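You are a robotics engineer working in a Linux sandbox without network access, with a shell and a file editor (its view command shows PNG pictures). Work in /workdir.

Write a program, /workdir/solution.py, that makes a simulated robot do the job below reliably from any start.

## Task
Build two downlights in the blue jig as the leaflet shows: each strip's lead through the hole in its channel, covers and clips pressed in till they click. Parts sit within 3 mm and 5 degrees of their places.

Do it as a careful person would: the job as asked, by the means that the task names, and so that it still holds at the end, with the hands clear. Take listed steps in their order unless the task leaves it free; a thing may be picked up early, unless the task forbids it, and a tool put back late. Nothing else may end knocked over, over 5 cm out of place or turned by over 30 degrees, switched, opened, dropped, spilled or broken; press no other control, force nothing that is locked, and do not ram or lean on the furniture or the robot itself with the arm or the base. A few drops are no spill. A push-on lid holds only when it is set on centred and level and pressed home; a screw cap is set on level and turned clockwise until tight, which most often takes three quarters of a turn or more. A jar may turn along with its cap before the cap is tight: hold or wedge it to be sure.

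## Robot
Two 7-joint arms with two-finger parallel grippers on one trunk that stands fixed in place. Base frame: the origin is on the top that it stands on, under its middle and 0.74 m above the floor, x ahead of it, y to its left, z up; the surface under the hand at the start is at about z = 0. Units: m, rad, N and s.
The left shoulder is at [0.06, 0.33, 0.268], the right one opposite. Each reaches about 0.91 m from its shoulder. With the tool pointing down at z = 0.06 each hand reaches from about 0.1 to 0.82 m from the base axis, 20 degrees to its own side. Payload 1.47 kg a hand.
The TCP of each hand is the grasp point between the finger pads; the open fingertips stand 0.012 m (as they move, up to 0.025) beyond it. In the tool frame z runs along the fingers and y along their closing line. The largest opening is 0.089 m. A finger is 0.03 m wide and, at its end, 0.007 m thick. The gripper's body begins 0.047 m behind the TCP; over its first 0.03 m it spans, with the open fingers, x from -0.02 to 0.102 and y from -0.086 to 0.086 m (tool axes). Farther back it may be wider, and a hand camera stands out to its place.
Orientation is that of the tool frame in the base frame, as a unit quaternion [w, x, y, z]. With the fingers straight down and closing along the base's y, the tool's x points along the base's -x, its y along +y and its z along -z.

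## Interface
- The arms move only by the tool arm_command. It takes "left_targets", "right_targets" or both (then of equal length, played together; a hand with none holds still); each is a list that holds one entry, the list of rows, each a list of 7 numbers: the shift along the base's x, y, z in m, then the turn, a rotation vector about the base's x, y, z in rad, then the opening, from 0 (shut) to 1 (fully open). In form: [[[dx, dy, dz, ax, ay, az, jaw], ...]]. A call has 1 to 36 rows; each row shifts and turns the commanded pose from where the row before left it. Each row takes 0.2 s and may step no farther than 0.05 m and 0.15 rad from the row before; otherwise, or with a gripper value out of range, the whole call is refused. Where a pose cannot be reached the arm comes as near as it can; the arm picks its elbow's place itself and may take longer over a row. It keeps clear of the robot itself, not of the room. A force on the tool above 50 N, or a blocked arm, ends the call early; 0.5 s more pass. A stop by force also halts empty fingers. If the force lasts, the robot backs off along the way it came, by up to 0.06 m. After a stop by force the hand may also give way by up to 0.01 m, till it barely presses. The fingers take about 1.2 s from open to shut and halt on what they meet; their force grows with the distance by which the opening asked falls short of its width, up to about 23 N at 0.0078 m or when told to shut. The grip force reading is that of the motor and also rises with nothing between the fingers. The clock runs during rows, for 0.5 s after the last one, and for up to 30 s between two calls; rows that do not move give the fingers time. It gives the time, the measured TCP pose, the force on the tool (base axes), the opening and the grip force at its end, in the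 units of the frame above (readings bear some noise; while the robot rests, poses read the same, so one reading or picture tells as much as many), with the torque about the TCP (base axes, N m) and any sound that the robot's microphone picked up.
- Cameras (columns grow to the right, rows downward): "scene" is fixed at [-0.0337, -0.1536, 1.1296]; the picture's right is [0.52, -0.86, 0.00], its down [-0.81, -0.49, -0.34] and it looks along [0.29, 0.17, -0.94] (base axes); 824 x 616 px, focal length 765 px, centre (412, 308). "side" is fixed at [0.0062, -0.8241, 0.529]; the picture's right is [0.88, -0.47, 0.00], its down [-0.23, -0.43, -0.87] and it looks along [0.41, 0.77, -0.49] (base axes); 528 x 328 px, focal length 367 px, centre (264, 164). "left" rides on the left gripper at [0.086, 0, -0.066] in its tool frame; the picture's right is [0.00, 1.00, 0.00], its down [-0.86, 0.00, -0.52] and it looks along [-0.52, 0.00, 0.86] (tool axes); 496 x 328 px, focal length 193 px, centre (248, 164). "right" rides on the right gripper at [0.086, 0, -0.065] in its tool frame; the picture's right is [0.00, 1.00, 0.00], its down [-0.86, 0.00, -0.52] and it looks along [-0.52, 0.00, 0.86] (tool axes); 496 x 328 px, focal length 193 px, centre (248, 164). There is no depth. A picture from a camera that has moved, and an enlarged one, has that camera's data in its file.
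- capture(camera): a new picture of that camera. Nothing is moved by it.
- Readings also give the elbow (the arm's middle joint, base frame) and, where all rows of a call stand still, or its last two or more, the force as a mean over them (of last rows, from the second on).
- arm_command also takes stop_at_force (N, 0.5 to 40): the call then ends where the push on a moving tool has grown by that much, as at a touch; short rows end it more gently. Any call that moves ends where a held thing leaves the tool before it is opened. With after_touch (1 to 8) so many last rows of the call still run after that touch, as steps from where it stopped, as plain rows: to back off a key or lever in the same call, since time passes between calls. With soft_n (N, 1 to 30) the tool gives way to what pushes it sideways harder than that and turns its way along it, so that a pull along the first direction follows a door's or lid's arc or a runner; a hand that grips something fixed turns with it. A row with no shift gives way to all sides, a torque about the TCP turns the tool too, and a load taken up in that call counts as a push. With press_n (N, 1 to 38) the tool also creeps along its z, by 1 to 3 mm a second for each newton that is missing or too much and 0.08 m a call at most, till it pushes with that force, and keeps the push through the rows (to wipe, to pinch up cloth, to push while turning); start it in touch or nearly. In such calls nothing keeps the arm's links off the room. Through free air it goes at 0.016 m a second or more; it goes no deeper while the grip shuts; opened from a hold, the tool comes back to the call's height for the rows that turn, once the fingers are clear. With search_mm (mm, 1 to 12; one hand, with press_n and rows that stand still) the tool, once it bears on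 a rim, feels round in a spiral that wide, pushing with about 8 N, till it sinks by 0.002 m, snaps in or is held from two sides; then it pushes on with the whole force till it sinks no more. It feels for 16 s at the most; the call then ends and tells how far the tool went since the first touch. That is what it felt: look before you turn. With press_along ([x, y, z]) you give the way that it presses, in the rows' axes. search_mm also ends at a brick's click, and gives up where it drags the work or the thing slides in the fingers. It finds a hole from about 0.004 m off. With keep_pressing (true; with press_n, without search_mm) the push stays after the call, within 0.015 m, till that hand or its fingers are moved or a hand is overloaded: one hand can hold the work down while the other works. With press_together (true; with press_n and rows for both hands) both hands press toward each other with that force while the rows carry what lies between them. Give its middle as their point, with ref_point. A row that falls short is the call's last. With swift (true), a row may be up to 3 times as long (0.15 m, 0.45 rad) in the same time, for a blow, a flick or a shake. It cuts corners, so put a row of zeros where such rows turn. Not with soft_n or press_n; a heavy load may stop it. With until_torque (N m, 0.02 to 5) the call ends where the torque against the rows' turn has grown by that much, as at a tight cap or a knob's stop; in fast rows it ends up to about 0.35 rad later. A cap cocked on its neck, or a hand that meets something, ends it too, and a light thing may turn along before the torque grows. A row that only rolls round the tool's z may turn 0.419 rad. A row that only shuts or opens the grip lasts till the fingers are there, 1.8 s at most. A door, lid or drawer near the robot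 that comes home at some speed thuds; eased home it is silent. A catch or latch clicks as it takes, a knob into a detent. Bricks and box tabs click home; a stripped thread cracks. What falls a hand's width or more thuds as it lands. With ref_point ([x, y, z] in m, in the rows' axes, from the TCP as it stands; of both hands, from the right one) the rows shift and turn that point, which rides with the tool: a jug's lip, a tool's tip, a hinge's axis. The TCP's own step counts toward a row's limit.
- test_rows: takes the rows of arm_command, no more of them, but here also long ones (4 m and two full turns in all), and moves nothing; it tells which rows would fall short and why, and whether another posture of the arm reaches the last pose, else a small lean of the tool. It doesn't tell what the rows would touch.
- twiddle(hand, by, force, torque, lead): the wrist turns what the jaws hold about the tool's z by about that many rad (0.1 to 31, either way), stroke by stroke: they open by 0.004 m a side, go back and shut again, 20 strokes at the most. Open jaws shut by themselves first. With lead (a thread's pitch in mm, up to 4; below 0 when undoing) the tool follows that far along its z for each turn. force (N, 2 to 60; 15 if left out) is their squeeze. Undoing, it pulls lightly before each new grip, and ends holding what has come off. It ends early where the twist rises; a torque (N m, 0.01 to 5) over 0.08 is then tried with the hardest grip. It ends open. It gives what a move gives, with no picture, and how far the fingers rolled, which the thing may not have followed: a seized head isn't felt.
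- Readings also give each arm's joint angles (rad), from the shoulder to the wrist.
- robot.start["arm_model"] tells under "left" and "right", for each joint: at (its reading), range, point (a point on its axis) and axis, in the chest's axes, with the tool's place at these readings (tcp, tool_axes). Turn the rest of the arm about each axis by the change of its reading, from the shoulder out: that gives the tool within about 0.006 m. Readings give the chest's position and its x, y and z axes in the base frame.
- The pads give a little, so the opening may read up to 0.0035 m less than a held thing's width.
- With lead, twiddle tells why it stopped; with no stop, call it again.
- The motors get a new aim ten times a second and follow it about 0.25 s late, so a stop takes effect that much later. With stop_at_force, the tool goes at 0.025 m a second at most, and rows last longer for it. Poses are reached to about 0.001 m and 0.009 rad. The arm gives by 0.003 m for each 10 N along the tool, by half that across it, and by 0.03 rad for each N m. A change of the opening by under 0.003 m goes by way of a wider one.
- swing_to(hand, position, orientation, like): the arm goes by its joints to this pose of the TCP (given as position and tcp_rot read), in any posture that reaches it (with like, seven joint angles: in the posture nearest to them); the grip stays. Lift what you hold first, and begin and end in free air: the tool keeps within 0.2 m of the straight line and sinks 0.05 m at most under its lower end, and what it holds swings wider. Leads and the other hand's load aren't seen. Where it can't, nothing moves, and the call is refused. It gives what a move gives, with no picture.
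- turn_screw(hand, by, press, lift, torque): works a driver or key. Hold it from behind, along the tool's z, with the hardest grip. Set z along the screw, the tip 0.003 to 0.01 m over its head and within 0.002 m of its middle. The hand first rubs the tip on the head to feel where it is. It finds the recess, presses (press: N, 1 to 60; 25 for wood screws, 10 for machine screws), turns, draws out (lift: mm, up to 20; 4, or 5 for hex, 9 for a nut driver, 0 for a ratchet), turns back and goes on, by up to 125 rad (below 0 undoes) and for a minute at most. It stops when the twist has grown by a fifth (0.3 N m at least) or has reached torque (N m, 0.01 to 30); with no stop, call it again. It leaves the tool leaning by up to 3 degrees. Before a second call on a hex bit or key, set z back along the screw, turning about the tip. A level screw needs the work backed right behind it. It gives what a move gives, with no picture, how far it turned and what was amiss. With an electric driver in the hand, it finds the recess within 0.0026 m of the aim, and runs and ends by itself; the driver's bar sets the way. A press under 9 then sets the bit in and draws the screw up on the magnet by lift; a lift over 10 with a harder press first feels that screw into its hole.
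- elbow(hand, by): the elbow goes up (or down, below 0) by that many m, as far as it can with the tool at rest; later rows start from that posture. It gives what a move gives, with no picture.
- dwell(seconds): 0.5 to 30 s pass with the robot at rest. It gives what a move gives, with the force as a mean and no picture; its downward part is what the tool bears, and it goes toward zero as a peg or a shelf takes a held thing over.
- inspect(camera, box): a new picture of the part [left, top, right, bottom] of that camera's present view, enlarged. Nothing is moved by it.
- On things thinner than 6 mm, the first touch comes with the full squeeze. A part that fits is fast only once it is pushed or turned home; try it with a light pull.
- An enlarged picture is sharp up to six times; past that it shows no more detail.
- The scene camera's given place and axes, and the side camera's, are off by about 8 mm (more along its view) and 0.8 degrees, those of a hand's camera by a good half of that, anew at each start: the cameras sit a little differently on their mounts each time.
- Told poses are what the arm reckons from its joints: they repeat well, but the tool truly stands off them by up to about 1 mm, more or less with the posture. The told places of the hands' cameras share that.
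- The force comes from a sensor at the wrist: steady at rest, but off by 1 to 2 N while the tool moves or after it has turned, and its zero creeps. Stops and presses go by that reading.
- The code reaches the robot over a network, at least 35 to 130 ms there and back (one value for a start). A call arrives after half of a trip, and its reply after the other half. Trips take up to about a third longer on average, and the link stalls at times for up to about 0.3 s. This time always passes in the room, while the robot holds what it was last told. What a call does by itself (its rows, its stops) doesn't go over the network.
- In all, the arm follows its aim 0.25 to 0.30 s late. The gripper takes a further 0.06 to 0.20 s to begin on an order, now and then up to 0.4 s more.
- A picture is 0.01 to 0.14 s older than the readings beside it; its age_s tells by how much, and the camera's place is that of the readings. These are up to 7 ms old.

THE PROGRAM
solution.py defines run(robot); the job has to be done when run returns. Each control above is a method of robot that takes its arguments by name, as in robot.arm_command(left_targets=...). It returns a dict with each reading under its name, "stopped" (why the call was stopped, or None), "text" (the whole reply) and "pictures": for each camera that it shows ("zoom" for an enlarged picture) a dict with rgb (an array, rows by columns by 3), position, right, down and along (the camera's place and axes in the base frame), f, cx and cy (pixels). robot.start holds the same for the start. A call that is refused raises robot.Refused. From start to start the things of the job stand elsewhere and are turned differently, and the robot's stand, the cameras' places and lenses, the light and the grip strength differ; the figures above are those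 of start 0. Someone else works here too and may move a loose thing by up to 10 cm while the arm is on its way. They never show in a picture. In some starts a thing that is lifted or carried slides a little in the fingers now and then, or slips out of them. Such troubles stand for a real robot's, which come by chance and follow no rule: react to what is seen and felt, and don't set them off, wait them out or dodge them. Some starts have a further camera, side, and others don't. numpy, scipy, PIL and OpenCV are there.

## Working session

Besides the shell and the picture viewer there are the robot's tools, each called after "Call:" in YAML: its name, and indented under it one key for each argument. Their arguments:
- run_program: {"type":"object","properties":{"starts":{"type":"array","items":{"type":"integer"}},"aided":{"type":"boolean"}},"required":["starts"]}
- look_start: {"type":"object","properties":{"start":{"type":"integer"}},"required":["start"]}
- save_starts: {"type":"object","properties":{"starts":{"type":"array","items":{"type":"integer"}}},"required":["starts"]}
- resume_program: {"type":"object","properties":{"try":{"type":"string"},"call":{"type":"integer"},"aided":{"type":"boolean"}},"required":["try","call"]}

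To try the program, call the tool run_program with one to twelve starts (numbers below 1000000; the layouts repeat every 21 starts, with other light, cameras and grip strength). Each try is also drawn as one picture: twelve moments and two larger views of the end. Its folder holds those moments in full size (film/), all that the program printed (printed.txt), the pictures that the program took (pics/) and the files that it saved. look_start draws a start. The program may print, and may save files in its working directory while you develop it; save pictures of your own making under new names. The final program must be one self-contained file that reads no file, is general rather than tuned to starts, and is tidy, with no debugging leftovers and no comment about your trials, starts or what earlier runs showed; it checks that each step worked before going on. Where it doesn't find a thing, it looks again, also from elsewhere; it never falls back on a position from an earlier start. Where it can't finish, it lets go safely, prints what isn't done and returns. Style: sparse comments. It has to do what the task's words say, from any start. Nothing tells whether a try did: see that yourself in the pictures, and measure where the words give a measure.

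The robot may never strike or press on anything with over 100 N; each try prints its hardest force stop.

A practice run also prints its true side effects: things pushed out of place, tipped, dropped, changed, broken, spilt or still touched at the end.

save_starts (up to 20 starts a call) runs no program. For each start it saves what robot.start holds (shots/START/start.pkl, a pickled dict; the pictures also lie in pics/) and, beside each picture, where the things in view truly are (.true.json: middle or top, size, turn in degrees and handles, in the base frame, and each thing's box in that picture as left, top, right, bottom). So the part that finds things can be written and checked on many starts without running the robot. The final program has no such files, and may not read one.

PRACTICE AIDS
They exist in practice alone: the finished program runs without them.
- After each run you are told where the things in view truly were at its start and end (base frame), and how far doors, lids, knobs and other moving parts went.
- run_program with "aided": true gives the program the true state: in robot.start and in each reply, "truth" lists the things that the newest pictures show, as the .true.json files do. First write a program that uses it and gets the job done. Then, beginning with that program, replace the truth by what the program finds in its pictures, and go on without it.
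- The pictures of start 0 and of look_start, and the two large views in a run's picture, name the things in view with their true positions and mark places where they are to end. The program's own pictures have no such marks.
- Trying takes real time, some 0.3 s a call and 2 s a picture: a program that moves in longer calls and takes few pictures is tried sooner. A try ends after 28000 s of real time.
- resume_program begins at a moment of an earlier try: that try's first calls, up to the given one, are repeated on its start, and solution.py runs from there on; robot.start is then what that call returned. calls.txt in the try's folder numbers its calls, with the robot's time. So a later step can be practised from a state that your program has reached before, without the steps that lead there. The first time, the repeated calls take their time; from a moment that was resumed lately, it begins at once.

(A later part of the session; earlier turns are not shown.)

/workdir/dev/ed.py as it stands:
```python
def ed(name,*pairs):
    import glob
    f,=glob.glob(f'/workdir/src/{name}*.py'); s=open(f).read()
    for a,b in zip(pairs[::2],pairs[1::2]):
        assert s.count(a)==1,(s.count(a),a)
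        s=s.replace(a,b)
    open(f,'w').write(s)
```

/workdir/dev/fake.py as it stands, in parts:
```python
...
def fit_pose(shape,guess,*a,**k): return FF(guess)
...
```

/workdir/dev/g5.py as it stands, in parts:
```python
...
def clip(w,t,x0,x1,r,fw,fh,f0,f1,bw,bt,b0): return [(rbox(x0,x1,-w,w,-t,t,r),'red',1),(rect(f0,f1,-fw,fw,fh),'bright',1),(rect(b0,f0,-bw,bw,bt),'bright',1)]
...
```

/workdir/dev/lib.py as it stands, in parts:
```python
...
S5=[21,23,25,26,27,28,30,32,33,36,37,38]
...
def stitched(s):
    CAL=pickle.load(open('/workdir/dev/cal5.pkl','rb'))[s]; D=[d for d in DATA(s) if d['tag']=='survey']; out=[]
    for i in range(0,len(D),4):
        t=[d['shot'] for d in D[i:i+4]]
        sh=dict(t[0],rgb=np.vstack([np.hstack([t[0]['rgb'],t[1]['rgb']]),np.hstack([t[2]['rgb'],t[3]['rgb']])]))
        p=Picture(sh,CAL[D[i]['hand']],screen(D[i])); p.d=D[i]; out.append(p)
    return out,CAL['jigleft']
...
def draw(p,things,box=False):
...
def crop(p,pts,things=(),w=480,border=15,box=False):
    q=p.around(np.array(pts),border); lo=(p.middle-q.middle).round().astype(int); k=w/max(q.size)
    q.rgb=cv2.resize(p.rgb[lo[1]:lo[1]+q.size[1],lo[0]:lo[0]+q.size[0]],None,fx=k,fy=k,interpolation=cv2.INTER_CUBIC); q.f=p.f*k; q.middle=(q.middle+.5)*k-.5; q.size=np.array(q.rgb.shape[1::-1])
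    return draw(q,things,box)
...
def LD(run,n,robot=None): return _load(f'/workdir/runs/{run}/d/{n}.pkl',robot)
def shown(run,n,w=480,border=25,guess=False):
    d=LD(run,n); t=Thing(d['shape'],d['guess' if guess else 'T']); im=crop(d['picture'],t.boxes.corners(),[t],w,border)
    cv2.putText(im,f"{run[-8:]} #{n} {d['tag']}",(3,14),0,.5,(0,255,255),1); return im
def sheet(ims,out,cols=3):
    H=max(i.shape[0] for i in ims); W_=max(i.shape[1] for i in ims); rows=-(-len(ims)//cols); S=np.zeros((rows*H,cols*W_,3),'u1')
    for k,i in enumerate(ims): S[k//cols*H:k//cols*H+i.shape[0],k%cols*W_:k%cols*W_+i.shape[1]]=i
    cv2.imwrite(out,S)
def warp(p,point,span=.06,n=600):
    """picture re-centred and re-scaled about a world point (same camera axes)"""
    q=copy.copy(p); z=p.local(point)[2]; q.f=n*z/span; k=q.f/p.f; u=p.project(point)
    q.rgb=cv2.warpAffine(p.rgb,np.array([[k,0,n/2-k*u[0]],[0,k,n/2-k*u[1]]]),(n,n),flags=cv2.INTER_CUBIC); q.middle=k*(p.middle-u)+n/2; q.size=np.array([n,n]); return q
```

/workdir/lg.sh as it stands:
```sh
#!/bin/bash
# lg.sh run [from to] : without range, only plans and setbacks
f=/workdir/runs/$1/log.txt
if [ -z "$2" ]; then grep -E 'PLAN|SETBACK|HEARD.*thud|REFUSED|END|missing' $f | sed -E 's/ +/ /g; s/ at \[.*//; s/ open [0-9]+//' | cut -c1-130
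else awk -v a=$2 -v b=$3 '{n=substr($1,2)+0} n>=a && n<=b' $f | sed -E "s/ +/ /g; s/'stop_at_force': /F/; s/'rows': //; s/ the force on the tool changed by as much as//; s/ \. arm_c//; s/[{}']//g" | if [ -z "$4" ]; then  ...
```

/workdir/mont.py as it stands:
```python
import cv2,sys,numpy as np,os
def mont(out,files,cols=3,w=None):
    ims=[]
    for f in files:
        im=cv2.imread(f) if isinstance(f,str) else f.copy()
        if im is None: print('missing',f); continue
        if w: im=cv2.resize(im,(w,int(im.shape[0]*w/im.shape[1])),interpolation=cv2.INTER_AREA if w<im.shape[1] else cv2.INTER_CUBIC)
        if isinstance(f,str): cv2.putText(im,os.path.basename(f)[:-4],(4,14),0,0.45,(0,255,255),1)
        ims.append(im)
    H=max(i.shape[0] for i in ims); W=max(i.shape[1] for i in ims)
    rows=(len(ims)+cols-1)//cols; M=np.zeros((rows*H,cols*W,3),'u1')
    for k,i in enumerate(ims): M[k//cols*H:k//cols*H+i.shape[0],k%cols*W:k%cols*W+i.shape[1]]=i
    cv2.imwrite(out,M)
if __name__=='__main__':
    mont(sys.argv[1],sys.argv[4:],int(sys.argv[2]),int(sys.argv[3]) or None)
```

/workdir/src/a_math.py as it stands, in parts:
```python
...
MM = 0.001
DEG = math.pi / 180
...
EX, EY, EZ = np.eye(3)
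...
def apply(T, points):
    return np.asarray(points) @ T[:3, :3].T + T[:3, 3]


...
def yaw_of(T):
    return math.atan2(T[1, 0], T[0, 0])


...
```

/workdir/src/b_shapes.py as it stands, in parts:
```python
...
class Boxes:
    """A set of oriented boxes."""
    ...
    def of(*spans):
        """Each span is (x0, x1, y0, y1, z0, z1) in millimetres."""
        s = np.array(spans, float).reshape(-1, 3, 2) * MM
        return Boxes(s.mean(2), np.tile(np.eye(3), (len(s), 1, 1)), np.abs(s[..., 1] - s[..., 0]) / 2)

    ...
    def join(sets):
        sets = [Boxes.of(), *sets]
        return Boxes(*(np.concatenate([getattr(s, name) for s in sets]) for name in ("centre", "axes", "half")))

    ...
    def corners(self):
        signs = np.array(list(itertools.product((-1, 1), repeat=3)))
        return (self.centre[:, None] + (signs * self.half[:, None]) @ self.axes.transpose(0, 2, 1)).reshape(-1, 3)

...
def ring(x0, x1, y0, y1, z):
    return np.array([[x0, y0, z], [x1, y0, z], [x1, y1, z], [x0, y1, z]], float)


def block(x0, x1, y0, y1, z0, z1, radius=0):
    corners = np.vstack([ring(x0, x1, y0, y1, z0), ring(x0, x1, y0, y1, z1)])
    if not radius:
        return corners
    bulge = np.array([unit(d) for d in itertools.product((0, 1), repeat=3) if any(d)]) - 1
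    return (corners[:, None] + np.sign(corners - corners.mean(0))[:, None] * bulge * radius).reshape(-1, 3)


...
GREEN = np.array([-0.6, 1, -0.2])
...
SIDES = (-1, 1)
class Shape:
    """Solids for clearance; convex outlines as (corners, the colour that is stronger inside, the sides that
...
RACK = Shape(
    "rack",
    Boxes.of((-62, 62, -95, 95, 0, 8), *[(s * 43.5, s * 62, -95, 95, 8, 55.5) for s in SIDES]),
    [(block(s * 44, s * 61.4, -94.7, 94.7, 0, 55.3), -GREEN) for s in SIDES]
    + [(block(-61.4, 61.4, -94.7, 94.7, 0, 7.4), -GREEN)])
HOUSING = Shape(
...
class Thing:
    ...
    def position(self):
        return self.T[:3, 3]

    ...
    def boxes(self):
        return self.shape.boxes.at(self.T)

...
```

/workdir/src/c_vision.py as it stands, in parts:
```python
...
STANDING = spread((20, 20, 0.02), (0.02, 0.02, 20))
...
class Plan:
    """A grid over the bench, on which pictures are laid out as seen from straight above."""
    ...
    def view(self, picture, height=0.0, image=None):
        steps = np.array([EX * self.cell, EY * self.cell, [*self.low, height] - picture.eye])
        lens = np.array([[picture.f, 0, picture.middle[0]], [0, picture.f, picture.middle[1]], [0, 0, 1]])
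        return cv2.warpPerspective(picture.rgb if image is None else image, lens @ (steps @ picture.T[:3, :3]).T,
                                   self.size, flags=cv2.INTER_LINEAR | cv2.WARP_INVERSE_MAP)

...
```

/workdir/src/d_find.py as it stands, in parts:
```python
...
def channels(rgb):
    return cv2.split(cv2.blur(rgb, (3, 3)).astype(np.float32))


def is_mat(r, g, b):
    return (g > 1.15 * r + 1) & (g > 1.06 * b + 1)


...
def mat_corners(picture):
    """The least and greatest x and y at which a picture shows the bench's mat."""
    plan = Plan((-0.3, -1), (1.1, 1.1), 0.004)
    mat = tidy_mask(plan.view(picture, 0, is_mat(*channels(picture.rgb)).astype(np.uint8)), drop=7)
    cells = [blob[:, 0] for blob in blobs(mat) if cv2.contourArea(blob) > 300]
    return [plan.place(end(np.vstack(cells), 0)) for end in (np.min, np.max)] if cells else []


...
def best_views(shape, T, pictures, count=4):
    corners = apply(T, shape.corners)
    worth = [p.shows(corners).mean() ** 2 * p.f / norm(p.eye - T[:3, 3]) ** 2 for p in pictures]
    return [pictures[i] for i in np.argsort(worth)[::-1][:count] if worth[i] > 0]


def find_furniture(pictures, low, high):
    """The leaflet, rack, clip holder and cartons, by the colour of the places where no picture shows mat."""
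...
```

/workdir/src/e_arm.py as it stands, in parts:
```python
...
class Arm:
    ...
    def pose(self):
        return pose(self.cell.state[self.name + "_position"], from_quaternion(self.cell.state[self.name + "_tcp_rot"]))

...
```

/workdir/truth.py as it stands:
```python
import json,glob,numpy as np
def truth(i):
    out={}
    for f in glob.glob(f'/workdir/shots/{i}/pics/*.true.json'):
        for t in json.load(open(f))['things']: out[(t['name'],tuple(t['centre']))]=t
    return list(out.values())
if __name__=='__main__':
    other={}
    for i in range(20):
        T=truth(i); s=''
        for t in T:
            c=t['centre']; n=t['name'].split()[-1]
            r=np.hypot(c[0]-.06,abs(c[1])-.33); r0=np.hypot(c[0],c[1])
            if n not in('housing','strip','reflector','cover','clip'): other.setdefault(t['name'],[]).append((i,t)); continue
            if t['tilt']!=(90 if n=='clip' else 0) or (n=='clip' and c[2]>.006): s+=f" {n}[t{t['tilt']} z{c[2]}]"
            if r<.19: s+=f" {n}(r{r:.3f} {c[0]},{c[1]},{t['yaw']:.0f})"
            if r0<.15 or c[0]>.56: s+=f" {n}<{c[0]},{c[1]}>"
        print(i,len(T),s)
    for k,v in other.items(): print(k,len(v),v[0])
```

```bash
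cd /workdir && ./lg.sh 012_start21 144 176; ./lg.sh 012_start21 265 272;  ./lg.sh 012_start21 354 372; ./lg.sh 012_start21 461 468; grep -E 'take' runs/012_start21/log.txt | tail -4 | cut -c1-170
```

```text
[144 172s] placed #9 strip bel 0.62 sup 0.42 n 96 d=[ 0.2 -1. -0. ] r=[ 0. -0. -0.2] [ 280.3 -561.5 53.6] yaw -90.1 tilt 0.0
[144 172s] PLAN strip [305.6 216.6 34.9] yaw 5.0 tilt 55.1 left cost 6.4 width 15 open 21 tooltilt 41 at [-15. 0. 19.1]
[145 176s] . swing r [ 271.3 -541.8 360.6] F [ 0. -0.2 0.1] w 28.8
[147 180s] . swing l [306.9 144.1 137.3] F [-0.1 -0.5 -0.2] w 88.8
[149 183s] l 1 [0. 0. 0.] jaw 21.0 [307.3 144.2 137.5] F [ 0.5 -0.9 -0.5] w 21.2 
[150 183s] take #10 strip bel 0.97 sup 0.92 n 145 d=[-0.6 1.8 -2.1] r=[-0.3 0.5 0.4] [305. 218.4 32.8] yaw 5.5 tilt 54.8
[151 187s] l F8, 17 [-13.1 40.1 -61.6] jaw 21.0 [293.8 184.8 75.8] F [0. 0.2 0. ] w 21.2
[152 187s] take #11 strip bel 0.96 sup 0.91 n 292 d=[ 0.3 -0.6 0.9] r=[ 0.3 -0.3 -0.1] [305.3 217.9 33.7] yaw 5.3 tilt 55.1
[153 190s] l F3.5, 13 [ -6.6 20.3 -32.1] jaw 21.0 [287.7 205. 43.2] F [ 0. -0.3 0.4] w 21.2 
[154 191s] l 1 [0. 0. 0.] jaw 0.0 [287.6 205.1 43.1] F [ 0.2 -0.2 0.6] w 14.7 
[155 193s] l F10, 5 [ 3.2 -10.7 17.1] jaw 0.0 [291. 194. 60.6] F [-0.2 0.4 -0.4] w 14.7 
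[156 195s] l 7 [ 16.8 -50.2 76.8] jaw 0.0 [307.5 144.2 137.2] F [ 0.1 0.1 -0.3] w 14.7
[157 195s] load #12 strip bel 0.88 sup 0.89 n 124 tool d=[ 0.3 -0.4 0.9] r=[ 0. -2.7 -0.1] 
[158 198s] . swing l [388.5 507.4 173.4] F [ 0.2 -0.1 -0.2] w 14.7
[160 199s] load #13 strip bel 0.86 sup 0.88 n 123 tool d=[0.1 0.1 0.1] r=[-0. 0. 0.1] 
[161 203s] l F8, 16 [ 0.1 0. -69. ] jaw 0.0 [388.6 507.5 104.7] F [0.3 1.5 0.6] w 14.7
[162 203s] load #14 strip bel 0.81 sup 0.83 n 123 tool d=[-0. -0.1 -0. ] r=[ 0. -0. 0.] 
[163 204s] l F8, 1 [ 0.4 -0.6 -0.3] jaw 0.0 [389.2 506.6 104.8] F [0. 0.7 0. ] w 14.5 
[164 207s] l F3.5, 24 [ -0.2 0.3 -47.4] jaw 0.0 [388.8 505.7 81.8] F [-0.3 0.3 0.4] w 13.1 STOP row 14
[164 207s] touch [-0.2 -1.2 23.4] False
[165 209s] l F8, 7 [ 0.2 1.2 22.6] jaw 0.0 [388.8 507.2 104.1] F [-0.1 0.4 -0.2] w 13.1 
[166 209s] load #15 strip bel 0.61 sup 0.42 n 104 tool d=[-2.5 -0. 4.6] r=[-0. -7.1 0. ] 
[167 210s] l F8, 2 [-1.7 -0.7 3.1] jaw 0.0 [387.4 506.9 107.6] F [ 0.2 -0.4 0.2] w 13.1 
[168 214s] l F3.5, 24 [ -0.3 -0.4 -47.4] jaw 0.0 [387.3 506.9 82. ] F [-0.7 0.8 0.7] w 13.1 STOP row 15
[168 214s] touch [ 0.2 0.4 20.8] False
[168 214s] SETBACK the strip did not go home
[169 219s] l F16, 21 [ 1.5 0. 91.4] jaw 0.0 [388.9 506.6 173.9] F [-0.1 -0.1 -0.5] w 13.1
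[171 222s] . swing l [382.7 518.4 176. ] F [ 0.3 -0.3 -0.5] w 13.1
[173 229s] l F3.5, 29 [ 0.5 -0.3 -115. ] jaw 0.0 [383.7 518.5 82.1] F [-0.4 -0.3 0.6] w 13.1 STOP row 26
[174 230s] l 1 [0. 0. 0.] jaw 27.1 [383.7 518.5 82.1] F [-0.3 -0.2 0.3] w 26.9 
[175 232s] l 7 [-0.8 -0.1 94.1] jaw 27.1 [382.1 518. 176.3] F [-0.2 -0.2 0.4] w 26.9
[176 234s] . swing l [318.3 562.2 201.4] F [ 0.5 0. -0.2] w 26.9
[265 308s] update #17 10 pictures
[265 308s] PLAN clip [370. 12.7 10.6] yaw -173.0 tilt 60.6 right cost 1.6 width 20 open 26 tooltilt 33 at [-25.5 0. 15.9]
[266 319s] . swing r [ 373.6 -206.8 320.8] F [-0.2 0.1 -0.1] w 88.8
[267 322s] . swing r [407.2 77.3 137.4] F [-0.1 0.2 -0.3] w 88.8
[269 324s] r 1 [0. 0. 0.] jaw 26.0 [407.1 77. 137.2] F [ 0.1 0. -0.3] w 25.5 
[270 324s] take #18 clip bel 0.94 sup 0.88 n 97 d=[-0.9 -1. -1.7] r=[-12.6 -12.3 11.4] [369.2 11.8 8.9] yaw -142.7 tilt 78.2
[270 324s] SETBACK the fingers have no room at the clip
[271 326s] . swing r [ 496.7 -319.8 300.7] F [-0.1 0. 0.1] w 25.5
[272 328s] . swing r [ 271. -541. 360.2] F [-0.1 0. -0.2] w 25.5
[354 384s] update #20 10 pictures
[354 384s] PLAN clip [370.5 13.3 11. ] yaw -173.6 tilt 60.3 right cost 2.4 width 20 open 27 tooltilt 33 at [-22.7 0. 18.6]
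[355 395s] . swing r [391.5 63.5 146.1] F [ 0. 0.2 -0.4] w 88.8
[357 398s] r 1 [0. 0. 0.] jaw 27.2 [391.2 63.4 146.5] F [ 0. 0.3 -0.4] w 27.1 
[358 398s] take #21 clip bel 0.98 sup 0.95 n 79 d=[ 0.5 -0.4 1.2] r=[-1.8 -0.5 -0.9] [370.9 12.9 12.2] yaw -172.6 tilt 62.0
[359 402s] r F8, 20 [-13.1 -30. -83.8] jaw 27.2 [379.5 33. 62.8] F [ 0.1 -0.2 0.2] w 27.1
[360 402s] take #22 clip bel 1.00 sup 0.99 n 187 d=[-0.1 -0.1 -0.5] r=[-0.2 0. 0. ] [370.8 12.7 11.8] yaw -172.3 tilt 62.2
[361 405s] r F3.5, 9 [ -5.4 -8.2 -24.5] jaw 27.2 [373.3 24.7 37.5] F [-0.1 -0.3 0. ] w 27.1 
[362 406s] r 1 [0. 0. 0.] jaw 0.0 [373.3 24.7 37.5] F [ 0.3 -0.2 0. ] w 20.0 
[363 408s] r F10, 5 [ 3.8 6.8 19.4] jaw 0.0 [378.3 31.8 57.7] F [-0.3 -0.1 -0.2] w 20.0 
[364 410s] r 7 [13.4 31.7 88.9] jaw 0.0 [391.3 63.3 145.8] F [ 0.1 -0.2 0. ] w 20.0
[365 410s] load #23 clip bel 0.91 sup 0.84 n 105 tool d=[0.1 0. 0.2] r=[ 0.1 0. -0.1] 
[365 410s] SETBACK no way to set the clip down
[367 416s] . swing r [ 459.5 -461.7 157.3] F [-0.1 0.4 0. ] w 20.0
[369 424s] r F3.5, 29 [ 0.1 -0.1 -114.7] jaw 0.0 [ 460.1 -462. 42.4] F [-0.3 0. 2.1] w 20.0
[370 425s] r 1 [0. 0. 0.] jaw 34.0 [ 460.4 -462. 41.4] F [ 0. 0. -0.1] w 34.5 
[371 427s] r 8 [ -0.5 0.6 116. ] jaw 34.0 [ 459.3 -461.3 157.9] F [-0.1 0. -0.2] w 34.5
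[372 430s] . swing r [ 271.2 -541.1 360.9] F [ 0.2 -0.1 0.2] w 34.5
[461 503s] update #25 10 pictures
[461 503s] PLAN clip [377.6 54. 7.9] yaw 3.2 tilt 109.9 left cost 2.0 width 20 open 34 tooltilt 30 at [24.3 0. -6.4]
[462 511s] . swing r [ 271.4 -541.3 360.8] F [-0.1 -0.1 -0.2] w 88.8
[464 516s] . swing l [381.3 47.3 148.4] F [-0.8 0.3 0.2] w 88.3
[466 518s] l 1 [0. 0. 0.] jaw 34.0 [381.3 47.2 148.4] F [-0.5 0.3 0.3] w 33.6 
[467 518s] take #26 clip bel 0.64 sup 0.77 n 85 d=[ 1.6 0.1 -3.4] r=[ 1.1 -20.1 -0.4] [379.2 54.1 4.5] yaw 177.0 tilt 90.0
[467 518s] SETBACK the clip is not where it was seen
[468 522s] . swing l [271.1 541. 360.5] F [-0.1 -0.4 -0.3] w 33.6
[649 675s] take #32 clip bel 0.88 sup 0.70 n 84 d=[-0.7 -0.6 -3.5] r=[ -1.1 -20.4   0.5] [376.9  53.5   4.5] yaw -165.7 tilt 90.0
[748 768s] take #35 clip bel 0.67 sup 0.79 n 91 d=[ 0.7  0.2 -3.6] r=[ -3.4 -20.3   0.3] [378.6  54.1   4.5] yaw -5.3 tilt 90.0
    take(thing, visit)
  File "solution.py", line 1680, in take
```

```bash
cd /workdir && for s in 21 23 26 28 30 33; do grep -E '^\[[0-9]+ [0-9]+s\]     (rack|clip holder|leaflet|carton)' runs/012_start$s/log.txt | sed -E 's/^\[[0-9 s]+\] +//; s/ tilt 0.0//; s/ +/ /g' | tr '\n' ';'; grep -o 'missing.*' runs/012_start$s/log.txt; done; ./lg.sh 012_start23 | grep -B1 SETB | grep '^\['; echo; ./lg.sh 012_start33 | grep -B1 SETB | grep '^\['
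```

```text
rack [ 208.1 -560.6 -0. ] yaw -89.9;clip holder [424.5 119.9 -0. ] yaw -0.0;leaflet [478.2 70.8 0. ] yaw -1.3;carton [622.2 632.5 0. ] yaw 90.0;carton [ 618.2 -366.5 0. ] yaw 90.0;carton [ 610.2 -572.5 0. ] yaw 180.0;missing []
rack [489.4 309.7 -0. ] yaw 0.1;clip holder [474.6 19.8 0. ] yaw 0.1;leaflet [534. -70.8 0. ] yaw 1.3;carton [ 660.1 -474. 0. ] yaw 90.0;carton [667.1 530. 0. ] yaw 90.0;missing []
rack [487.3 449.9 -0. ] yaw 6.9;clip holder [476.2 170.7 -0. ] yaw 0.0;leaflet [544.7 110.2 0. ] yaw 0.0;carton [ 660.7 -324.8 0. ] yaw 90.0;carton [668.7 680.2 0. ] yaw 90.0;missing []
rack [492.4 369.3 -0. ] yaw 1.0;clip holder [482.5 79.6 0. ] yaw 1.0;leaflet [543.7 -39.9 0. ] yaw 0.0;carton [ 661.7 -474.9 0. ] yaw 90.0;carton [671.7 535.1 0. ] yaw 90.0;missing []
rack [441.6 398.4 -0. ] yaw -2.1;clip holder [425.4 119.6 0. ] yaw -0.0;leaflet [496. 59.7 0. ] yaw 0.0;carton [619. 628.7 0. ] yaw 90.0;carton [ 613. -368.3 0. ] yaw 90.0;carton [ 609. -566.3 0. ] yaw 180.0;missing []
rack [482.5 290.6 0. ] yaw 1.9;clip holder [502.1 -33.6 -0. ] yaw 0.7;leaflet [545.1 -90. 0. ] yaw 0.0;carton [ 665.1 -523. 0. ] yaw 90.0;carton [671.1 481. 0. ] yaw 90.0;missing []
[112 112s] PLAN strip [344.5 114.9 49.6] yaw 115.5 tilt 0.0 left cost 0.0 width 15 tooltilt 0
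[172 217s] SETBACK the strip did not go home
[233 304s] PLAN clip [421.3 61.4 11.5] yaw 3.7 tilt 102.5 right cost 7.2 width 35 tooltilt 13
[245 332s] SETBACK the fingers did not shut on the clip
[290 402s] PLAN clip [433.1 -59.2 4.5] yaw 88.1 tilt 90.0 right cost 1.8 width 20 tooltilt 0
[315 446s] SETBACK the clip is not seen where it was set down
[483 670s] PLAN reflector [ 436.1 -460. 21.5] yaw 30.9 tilt 0.0 right cost 0.1 width 31 tooltilt 0
[498 696s] SETBACK the reflector slipped out of its grip
[572 792s] PLAN reflector [125.6 -53.8 21.5] yaw 124.6 tilt 0.0 left cost 3.2 width 31 tooltilt 0
[586 814s] SETBACK the left arm found no way
[590 828s] SETBACK the left arm found no way
[618 857s] PLAN reflector [124.4 -53.9 21.5] yaw 124.6 tilt 0.0 left cost 4.0 width 31 tooltilt 0
[630 877s] SETBACK the left arm found no way

[112 105s] PLAN strip [380.5 -16.6 49.6] yaw 8.4 tilt 0.0 right cost 0.1 width 15 tooltilt 0
[174 212s] SETBACK the strip did not go home
[229 277s] PLAN strip [408.5 82.9 49.6] yaw 85.2 tilt 0.0 right cost 0.1 width 15 tooltilt 0
[292 386s] SETBACK the strip did not go home
[370 490s] PLAN housing [200.8 168.3 0. ] yaw 131.5 tilt 0.0 right cost 0.3 width 20 tooltilt 0
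[376 501s] SETBACK the housing is not where it was seen
[489 658s] HEARD ['heard: thud'] thud
[489 658s] SETBACK the strip slipped out of its grip
[652 840s] REFUSED swing_to it found no way there; nothing moved to q=1.91,-0.54,-1.09,1.54,2.03,-0.37,1.19
[652 840s] SETBACK the left arm found no way
[716 938s] REFUSED swing_to it found no way there; nothing moved to q=1.75,-0.50,-0.63,1.96,1.39,-0.05,1.20
[716 938s] SETBACK the left arm found no way
[721 952s] HEARD ['heard: thud'] thud
[722 955s] SETBACK the left arm found no way
```

```bash
cd /workdir && ./lg.sh 012_start23 125 182 | grep -E 'touch|base|SETB|plac' | head -22; python3 - <<'E'
exec(open('/workdir/dev/lib.py').read())
ims=[shown('012_start23',6,border=400),shown('012_start23',8,border=400),shown('012_start33',6,border=400)]
d=LD('012_start21',1); P=d['pictures']
for pt in ([.438,.425,0],[.208,-.56,0]):
    T=pose(pt); p=best_views(RACK,T,P)[0]; ims.append(cv2.resize(draw(p,[t for t in d['things'] if t.shape is RACK],True),(480,318)))
sheet(ims,'/workdir/v/s.png',3)
E
```

```text
[127 135s] base #6 rack bel 0.38 sup 0.36 n 229 d=[ 0.8 -0.1 0. ] r=[0. 0. 0.] [490.2 309.6 0. ] yaw 0.1 tilt 0.0
[130 138s] base #8 rack bel 0.36 sup 0.29 n 241 d=[ 0.2 0. -0. ] r=[-0. -0. 0.6] [489.6 309.7 -0. ] yaw 0.6 tilt 0.0
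[132 144s] touch [ 0.3 -0.1 5. ] False
[135 147s] base #10 rack bel 0.39 sup 0.32 n 241 d=[ 0.5 -0.4 -0. ] r=[-0. -0. 0.5] [489.8 309.2 -0. ] yaw 0.6 tilt 0.0
[137 154s] touch [ 0.8 -0.5 4.8] False
[140 156s] base #12 rack bel 0.37 sup 0.28 n 241 d=[ 0.2 0.1 -0. ] r=[-0. -0. 0.5] [489.6 309.7 -0. ] yaw 0.6 tilt 0.0
[142 162s] touch [0.3 0.3 4.6] False
[145 165s] base #14 rack bel 0.38 sup 0.30 n 238 d=[-0. 0.3 0. ] r=[-0. 0. 0.6] [489.3 310. -0. ] yaw 0.6 tilt 0.0
[147 171s] touch [ 0.3 -0.1 5.2] False
[150 174s] base #16 rack bel 0.39 sup 0.29 n 239 d=[ 0.3 0.1 -0. ] r=[-0. -0. 0.6] [489.7 309.8 -0. ] yaw 0.6 tilt 0.0
[152 180s] touch [ 0.5 -0.1 5. ] False
[155 183s] base #18 rack bel 0.40 sup 0.33 n 240 d=[0.1 0.3 0. ] r=[-0. 0. 0.6] [489.5 310. -0. ] yaw 0.6 tilt 0.0
[157 189s] touch [ 0.4 -0.1 4.8] False
[160 192s] base #20 rack bel 0.39 sup 0.33 n 242 d=[ 0.3 0.3 -0. ] r=[-0. 0. 0.5] [489.7 310. -0. ] yaw 0.6 tilt 0.0
[162 198s] touch [ 0.3 -0.7 4.9] False
[165 201s] base #22 rack bel 0.37 sup 0.28 n 234 d=[ 0. 0.3 -0. ] r=[-0. 0. 0.6] [489.4 310. -0. ] yaw 0.7 tilt 0.0
[167 208s] touch [ 0.1 -0.2 4.9] False
[170 210s] base #24 rack bel 0.38 sup 0.30 n 242 d=[ 0.4 0.3 -0. ] r=[-0. 0. 0.5] [489.8 310. -0. ] yaw 0.6 tilt 0.0
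[172 217s] touch [ 0.8 -0.1 5. ] False
[172 217s] SETBACK the strip did not go home
```

View /workdir/v/s.png

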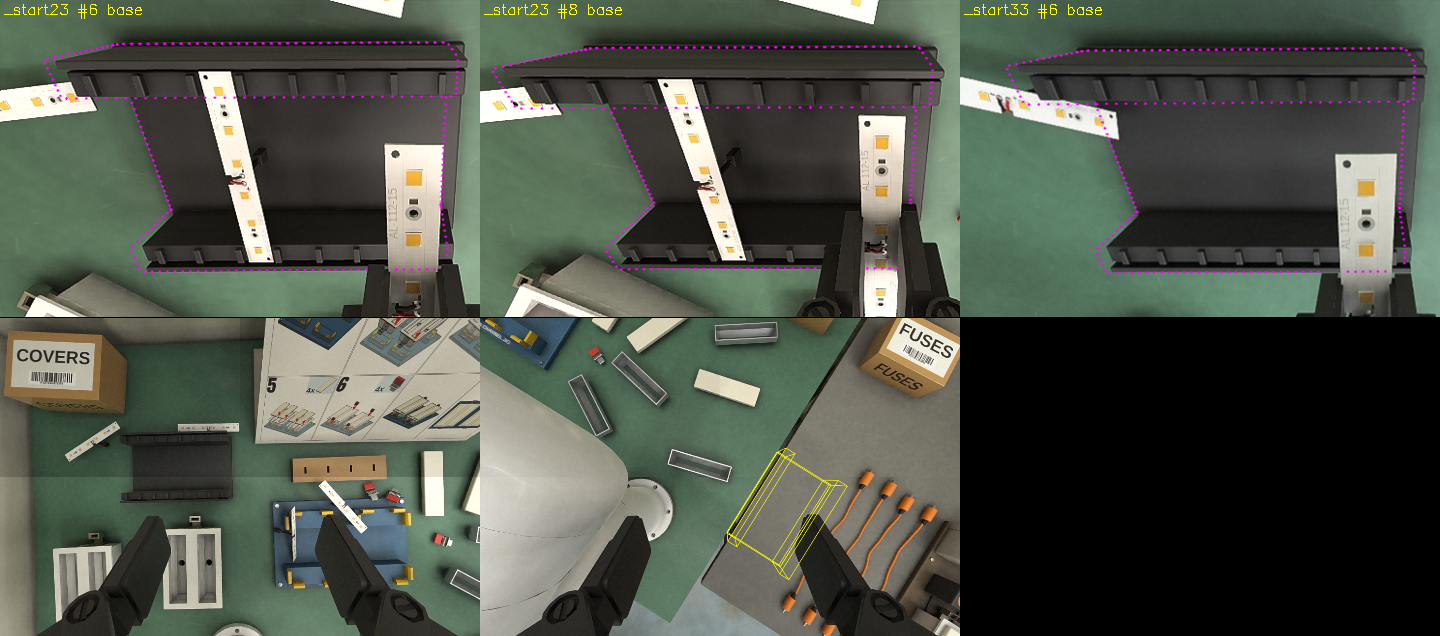

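```bash
cd /workdir && grep -ho '"name": "strip holder"[^}]*' shots/*/pics/*.true.json | head -2 | cut -c1-300; python3 - <<'E'
exec(open('/workdir/dev/lib.py').read())
def rk(rail,plate,wide=61.4,rw=61.4,top=55.3): return Shape("rack",RACK.boxes,[(block(s*44,s*rw,-rail,rail,0,top),-GREEN) for s in SIDES]+[(block(-wide,wide,-plate,plate,0,7.4),-GREEN)])
ims=[]
for run,ns in (('012_start23',(6,8)),('012_start33',(6,8))):
    D=[LD(run,n) for n in ns]; P=[d['picture'] for d in D]+best_views(RACK,D[0]['T'],LD(run,1)['pictures'])
    for rail in (92,93,94,95):
        r=[]
        for plate in (95,96,97,98,99):
            f=max((fit_pose(rk(rail,plate),D[0]['T']@pose(EY*dy),P,STANDING,.004,slack=.2*MM) for dy in (0,-.004)),key=lambda f:f.support); r.append((round(f.support,3),round(f.T[1,3]/MM,1)))
        print(rail,r)
    p=P[1]
    for y in (-.095,.095): ims.append(draw(warp(p,apply(D[0]['T'],[.05 ,y,.03]),.12,480),[]))
sheet([np.clip(i*2.,0,255).astype('u1') for i in ims],'/workdir/v/s.png',4)
E
```

```text
92 [(0.466, 309.3), (0.522, 308.2), (0.53, 307.3), (0.541, 306.4), (0.617, 305.0)]
93 [(0.465, 306.4), (0.467, 308.3), (0.532, 307.2), (0.546, 306.3), (0.617, 304.7)]
94 [(0.48, 305.1), (0.48, 305.1), (0.485, 307.3), (0.522, 306.2), (0.688, 304.9)]
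95 [(0.461, 304.6), (0.465, 304.7), (0.46, 307.3), (0.503, 306.2), (0.65, 304.6)]
92 [(0.423, 290.4), (0.451, 289.4), (0.45, 288.4), (0.44, 287.5), (0.528, 285.5)]
93 [(0.414, 290.4), (0.425, 289.4), (0.457, 288.4), (0.454, 287.4), (0.546, 285.4)]
94 [(0.407, 290.5), (0.411, 289.4), (0.429, 288.4), (0.472, 287.3), (0.595, 285.7)]
95 [(0.413, 286.3), (0.403, 286.6), (0.406, 288.4), (0.457, 287.2), (0.543, 285.9)]
```

View /workdir/v/s.png

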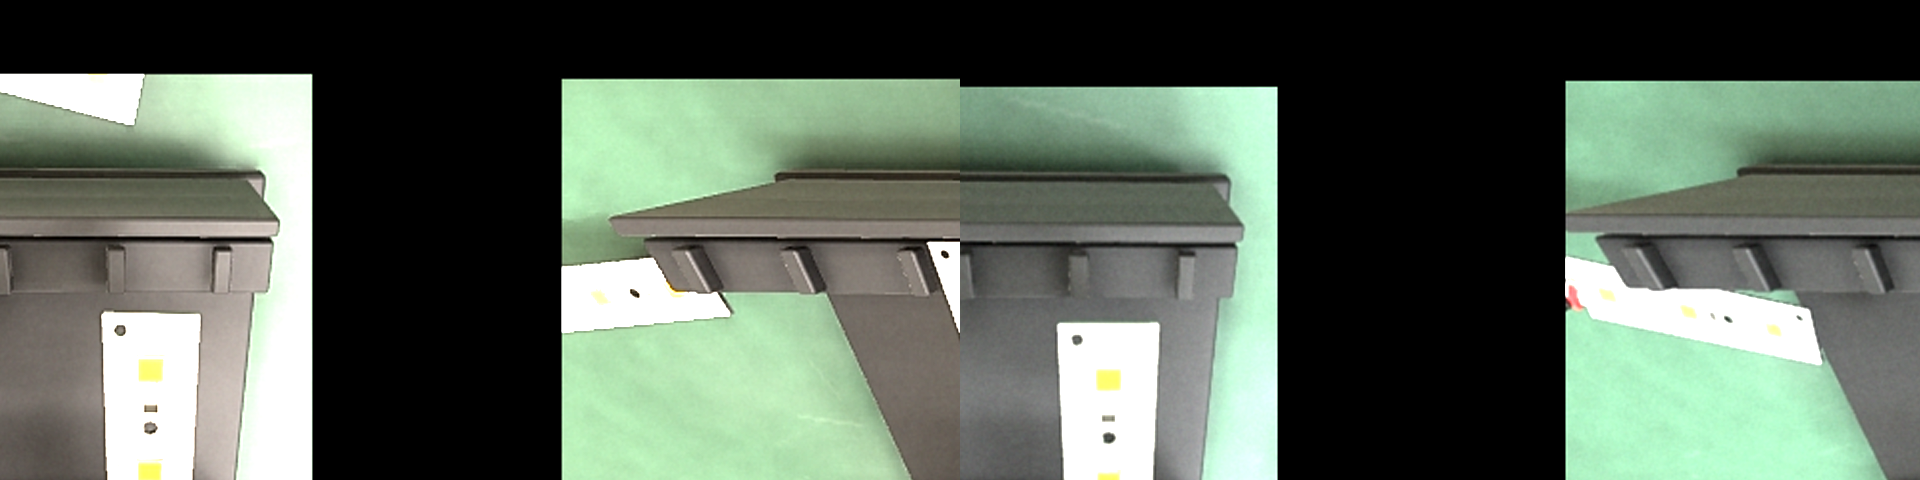

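```bash
cd /workdir && python3 - <<'E'
exec(open('/workdir/dev/lib.py').read())
import json
def rk(rail,plate,wide,rw,top,th,inner,ledge): return Shape("rack",Boxes.of((-wide,wide,-plate,plate,0,th),*[(s*inner,s*rw,-rail,rail,th,ledge) for s in SIDES]),[(np.vstack([block(s*inner,s*rw,-rail,rail,th,ledge),ring(s*(rw-3),s*rw,-rail,rail,top)]),-GREEN) for s in SIDES]+[(block(-wide,wide,-plate,plate,0,th),-GREEN)])
S=[]
for run,ns in (('012_start23',(6,8)),('012_start33',(6,8))):
    D=[LD(run,n) for n in ns]; P=[d['picture'] for d in D]+best_views(RACK,D[0]['T'],LD(run,1)['pictures']); S.append((D[0]['T']@pose(EY*-.0047),P))
x=np.array([94,99,63,61.4,55.3,7.4,44,52])
def sc(x): return sum(fit_pose(rk(*x),T,P,STANDING,.003,slack=.1*MM).support for T,P in S)/2
b=sc(x)
for st in (2,1,.5):
    for i in range(8):
        for d in (st,-st):
            while True:
                y=x.copy(); y[i]+=d; v=sc(y)
                if v>b+.002: b,x=v,y
                else: break
    print(x,b)
print([fit_pose(rk(*x),T,P,STANDING,.003,slack=.1*MM).T[:3,3] for T,P in S])
for f in glob.glob('shots/2/pics/*.true.json')[:3]:
    for t in (lambda j:j if isinstance(j,list) else j.get('things',[]))(json.load(open(f))):
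        if 'holder' in str(t): print(str(t)[:250])
E
```

```text
[94.  99.  63.  61.4 55.3  7.4 44.  52. ] 0.5144154786020576
[94.  99.  62.  61.4 55.3  8.4 44.  52. ] 0.5433707004042347
[94.  99.  62.  61.4 55.8  7.9 44.  52. ] 0.5552132116947799
[array([0.4896, 0.3047, 0.    ]), array([0.4827, 0.2856, 0.    ])]
```

```bash
cd /workdir && python3 - <<'E'
exec(open('/workdir/dev/lib.py').read())
def rk(rail,plate,wide,rw,top,th): return Shape("rack",Boxes.of((-wide,wide,-plate,plate,0,th),*[(s*44,s*rw,-rail,rail,th,52) for s in SIDES]),[(block(s*(rw-3),s*rw,-rail,rail,th,top),-GREEN) for s in SIDES]+[(block(-wide,wide,-plate,plate,0,th),-GREEN)])
ims=[]
for run,n,p0 in (('012_start23',8,.3047),('012_start33',6,.2856)):
    d=LD(run,n); T=d['T'].copy(); T[1,3]=p0; sh=rk(94,99,62,61.4,55.8,8)
    P=[d['picture']]+best_views(RACK,T,LD(run,1)['pictures']); f=fit_pose(sh,T,P,STANDING,.003); print(f.T[:3,3],yaw_of(f.T)/DEG,f.support)
    for p in P[:2]:
        p=copy.copy(p); p.rgb=np.clip(p.rgb*1.8,0,255).astype('u1'); t=Thing(sh,f.T); ims.append(crop(p,t.boxes.corners(),[t],900))
sheet(ims,'/workdir/v/s.png',2)
E
```

```text
[ 0.4896  0.3047 -0.    ] -0.0034352445882668697 0.7004792526531038
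[0.4828 0.2856 0.    ] 1.8168997661384079 0.6866397974866133
```

View /workdir/v/s.png

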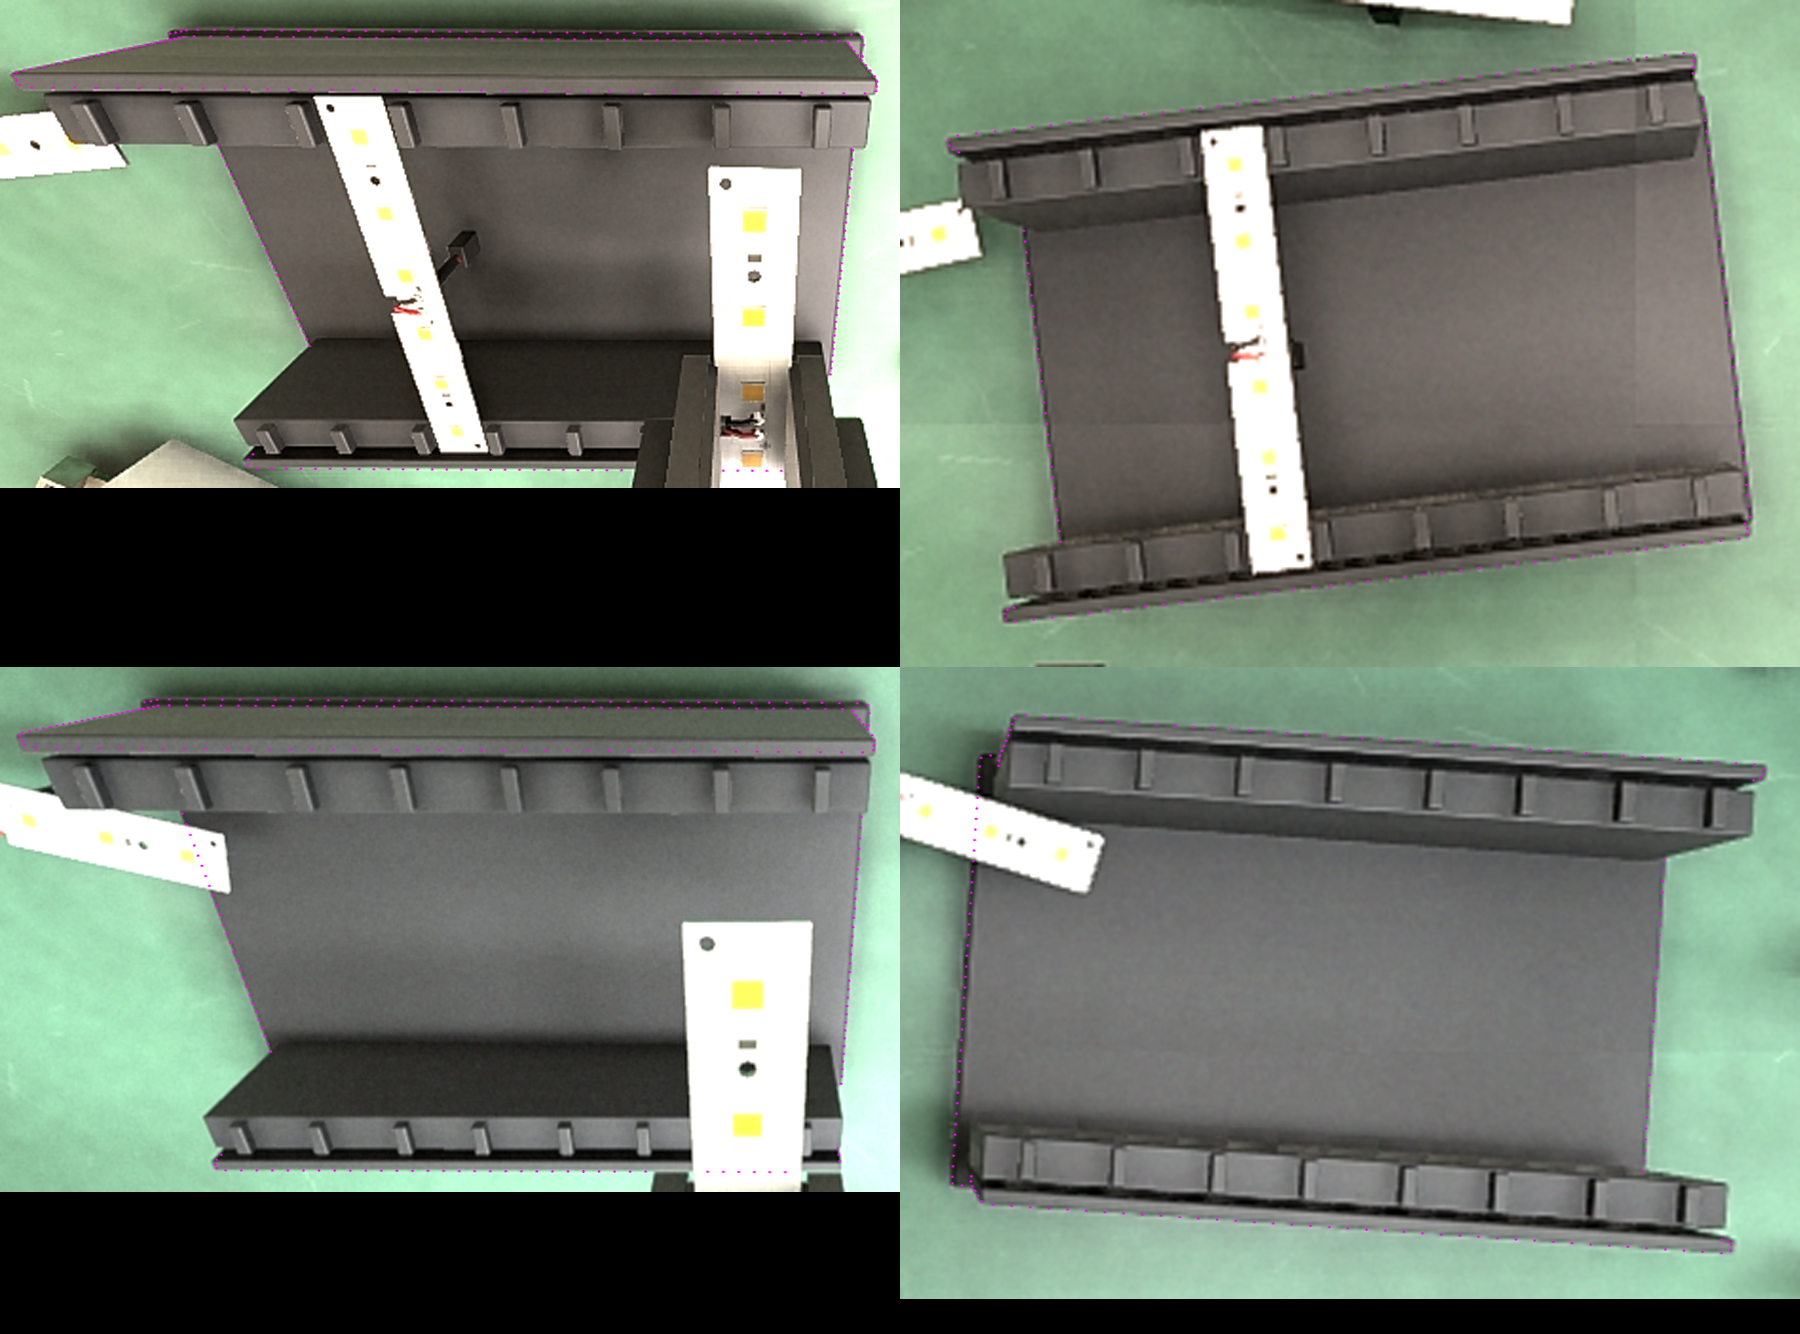

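```bash
cd /workdir && python3 - <<'E'
exec(open('/workdir/dev/ed.py').read())
ed('b_',"""    Boxes.of((-62, 62, -95, 95, 0, 8), *[(s * 43.5, s * 62, -95, 95, 8, 55.5) for s in SIDES]),
    [(block(s * 44, s * 61.4, -94.7, 94.7, 0, 55.3), -GREEN) for s in SIDES]
    + [(block(-61.4, 61.4, -94.7, 94.7, 0, 7.4), -GREEN)])""",
"""    Boxes.of((-62, 62, -99, 99, 0, 8), *[(s * 44, s * 61.4, -94, 94, 8, 56) for s in SIDES]),
    [(block(-62, 62, -99, 99, 0, 8), -GREEN)] + [(block(s * 58.4, s * 61.4, -94, 94, 8, 55.8), -GREEN) for s in SIDES])""")
s=open('/workdir/dev/lib.py').read()
s+='''
def surveys():
    import os
    for s in S5: yield f'005_start{s}',stitched(s)[0],*pickle.load(open('/workdir/dev/worlds.pkl','rb'))[s][:2]
    for f in sorted(glob.glob('/workdir/runs/*/d/1.pkl')):
        run=f.split('/')[-3]
        try: d=LD(run,1)
        except Exception: continue
        if len(d.get('pictures',()))>=8: yield run,d['pictures'],d['low'],d['high']
'''
open('/workdir/dev/lib.py','w').write(s)
E
cat > dev/t_furn.py <<'E'
exec(open('/workdir/dev/lib.py').read())
_f=fit_pose
def fit_pose(shape,T,*a,**k):
    f=_f(shape,T,*a,**k); L.append(f'{shape.name[0]}{f.support:.2f}'); return f
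for run,P,low,high in surveys():
    if sys.argv[1:] and not any(a in run for a in sys.argv[1:]): continue
    L=[]; F=find_furniture(P,low,high)
    print(run[:3],run[9:],(low/MM).round(),(high/MM).round(),' '.join(L),'|',' '.join(f'{t.shape.name[:3]}{(t.position[:2]/MM).round().astype(int)}' for t in F if t.shape.name!='carton'),sum(t.shape.name=='carton' for t in F))
E
python3 dev/t_furn.py | cut -c1-200
```

```text
005 21 [-104. -500.] [692. 736.] r0.30 r0.00 c0.82 | rac[441 428] cli[423 119] lea[478  69] 2
005 23 [ -56. -600.] [740. 636.] r0.79 c0.99 | rac[488 306] cli[473  21] lea[533 -70] 2
005 25 [ -52. -452.] [744. 788.] r0.64 c0.90 | rac[491 454] cli[476 170] lea[538  87] 2
005 26 [ -52. -448.] [744. 788.] r0.56 c0.89 | rac[487 447] cli[476 169] lea[546 110] 2
005 27 [-104. -548.] [696. 688.] r0.51 c0.78 | rac[463 357] cli[425  69] lea[494  10] 2
005 28 [ -56. -600.] [744. 640.] r0.74 c0.70 | rac[493 365] cli[483  80] lea[544 -39] 2
005 30 [-104. -500.] [692. 736.] r0.50 r0.00 c0.82 | rac[440 393] cli[424 119] lea[494  59] 2
005 32 [ -52. -552.] [744. 688.] r0.77 c0.90 | rac[491 355] cli[476  70] lea[544  11] 2
005 33 [ -52. -648.] [744. 588.] r0.67 c0.88 | rac[483 284] cli[502 -33] lea[546 -82] 2
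005 36 [ -52. -500.] [744. 736.] r0.67 c0.95 | rac[500 416] cli[475 120] lea[547  40] 2
005 37 [ -52. -552.] [744. 688.] r0.71 c0.99 | rac[520 361] cli[475  69] lea[544   9] 2
005 38 [-104. -648.] [692. 592.] r0.56 c0.86 | rac[440 256] cli[425 -29] lea[ 488 -115] 2
006 2 [-107. -595.] [736. 628.] r0.76 c0.35 c0.89 | rac[490 304] cli[475  19] lea[534 -71] 2
006 37 [ -96. -540.] [740. 676.] r0.60 c0.95 | rac[520 361] cli[475  69] lea[546   9] 2
006 4 [-102. -477.] [732. 776.] r0.72 c0.19 c0.78 | rac[491 455] cli[476 170] lea[536  88] 2
012 21 [-100. -602.] [688. 728.] r0.17 r0.16 c0.84 | rac[449 429] cli[424 120] lea[478  71] 3
012 23 [ -70. -594.] [728. 624.] r0.78 c0.92 | rac[489 305] cli[475  20] lea[534 -71] 2
012 26 [ -65. -449.] [728. 772.] r0.73 c0.97 | rac[487 449] cli[476 171] lea[545 110] 2
012 28 [-100. -593.] [732. 632.] r0.78 r0.01 c0.91 | rac[493 365] cli[483  80] lea[544 -40] 2
012 30 [ -98. -588.] [680. 720.] r0.75 c0.09 c0.96 | rac[441 394] cli[425 120] lea[496  60] 3
012 33 [ -55. -678.] [732. 576.] r0.77 c0.93 | rac[483 286] cli[502 -34] lea[545 -90] 2
```

```bash
cd /workdir && python3 - <<'E'
exec(open('/workdir/dev/lib.py').read())
ims=[]
for run in ('012_start21','012_start30','012_start33'):
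    P=LD(run,1)['pictures']; plan=Plan((-0.3,-1),(1.1,1.1),0.004)
    print([ (mat_corners(p)[0]/MM).round().tolist() for p in P])
    v=sum(plan.view(p,0,is_mat(*channels(p.rgb)).astype('u1')).astype(int) for p in P)
    ims.append(cv2.applyColorMap((v*40).clip(0,255).astype('u1'),cv2.COLORMAP_JET))
P=LD('012_start21',1)['pictures']; ims.append(cv2.resize(P[8].rgb[...,::-1],(525,350)).transpose(1,0,2))
sheet(ims,'/workdir/v/s.png',4)
E
```

```text
[[-104.0, -496.0], [-104.0, -84.0], [-104.0, -20.0], [48.0, 72.0], [84.0, -172.0], [-40.0, -496.0], [8.0, -500.0], [92.0, -500.0], [-104.0, -500.0], [-104.0, -500.0]]
[[-100.0, -500.0], [-100.0, -176.0], [-100.0, -12.0], [64.0, 32.0], [76.0, -184.0], [-36.0, -488.0], [4.0, -500.0], [108.0, -500.0], [-100.0, -500.0], [-100.0, -500.0]]
[[-52.0, -644.0], [-52.0, -368.0], [-52.0, 56.0], [116.0, -112.0], [76.0, -320.0], [96.0, -616.0], [116.0, -648.0], [116.0, -652.0], [-52.0, -648.0], [-52.0, -648.0]]
```

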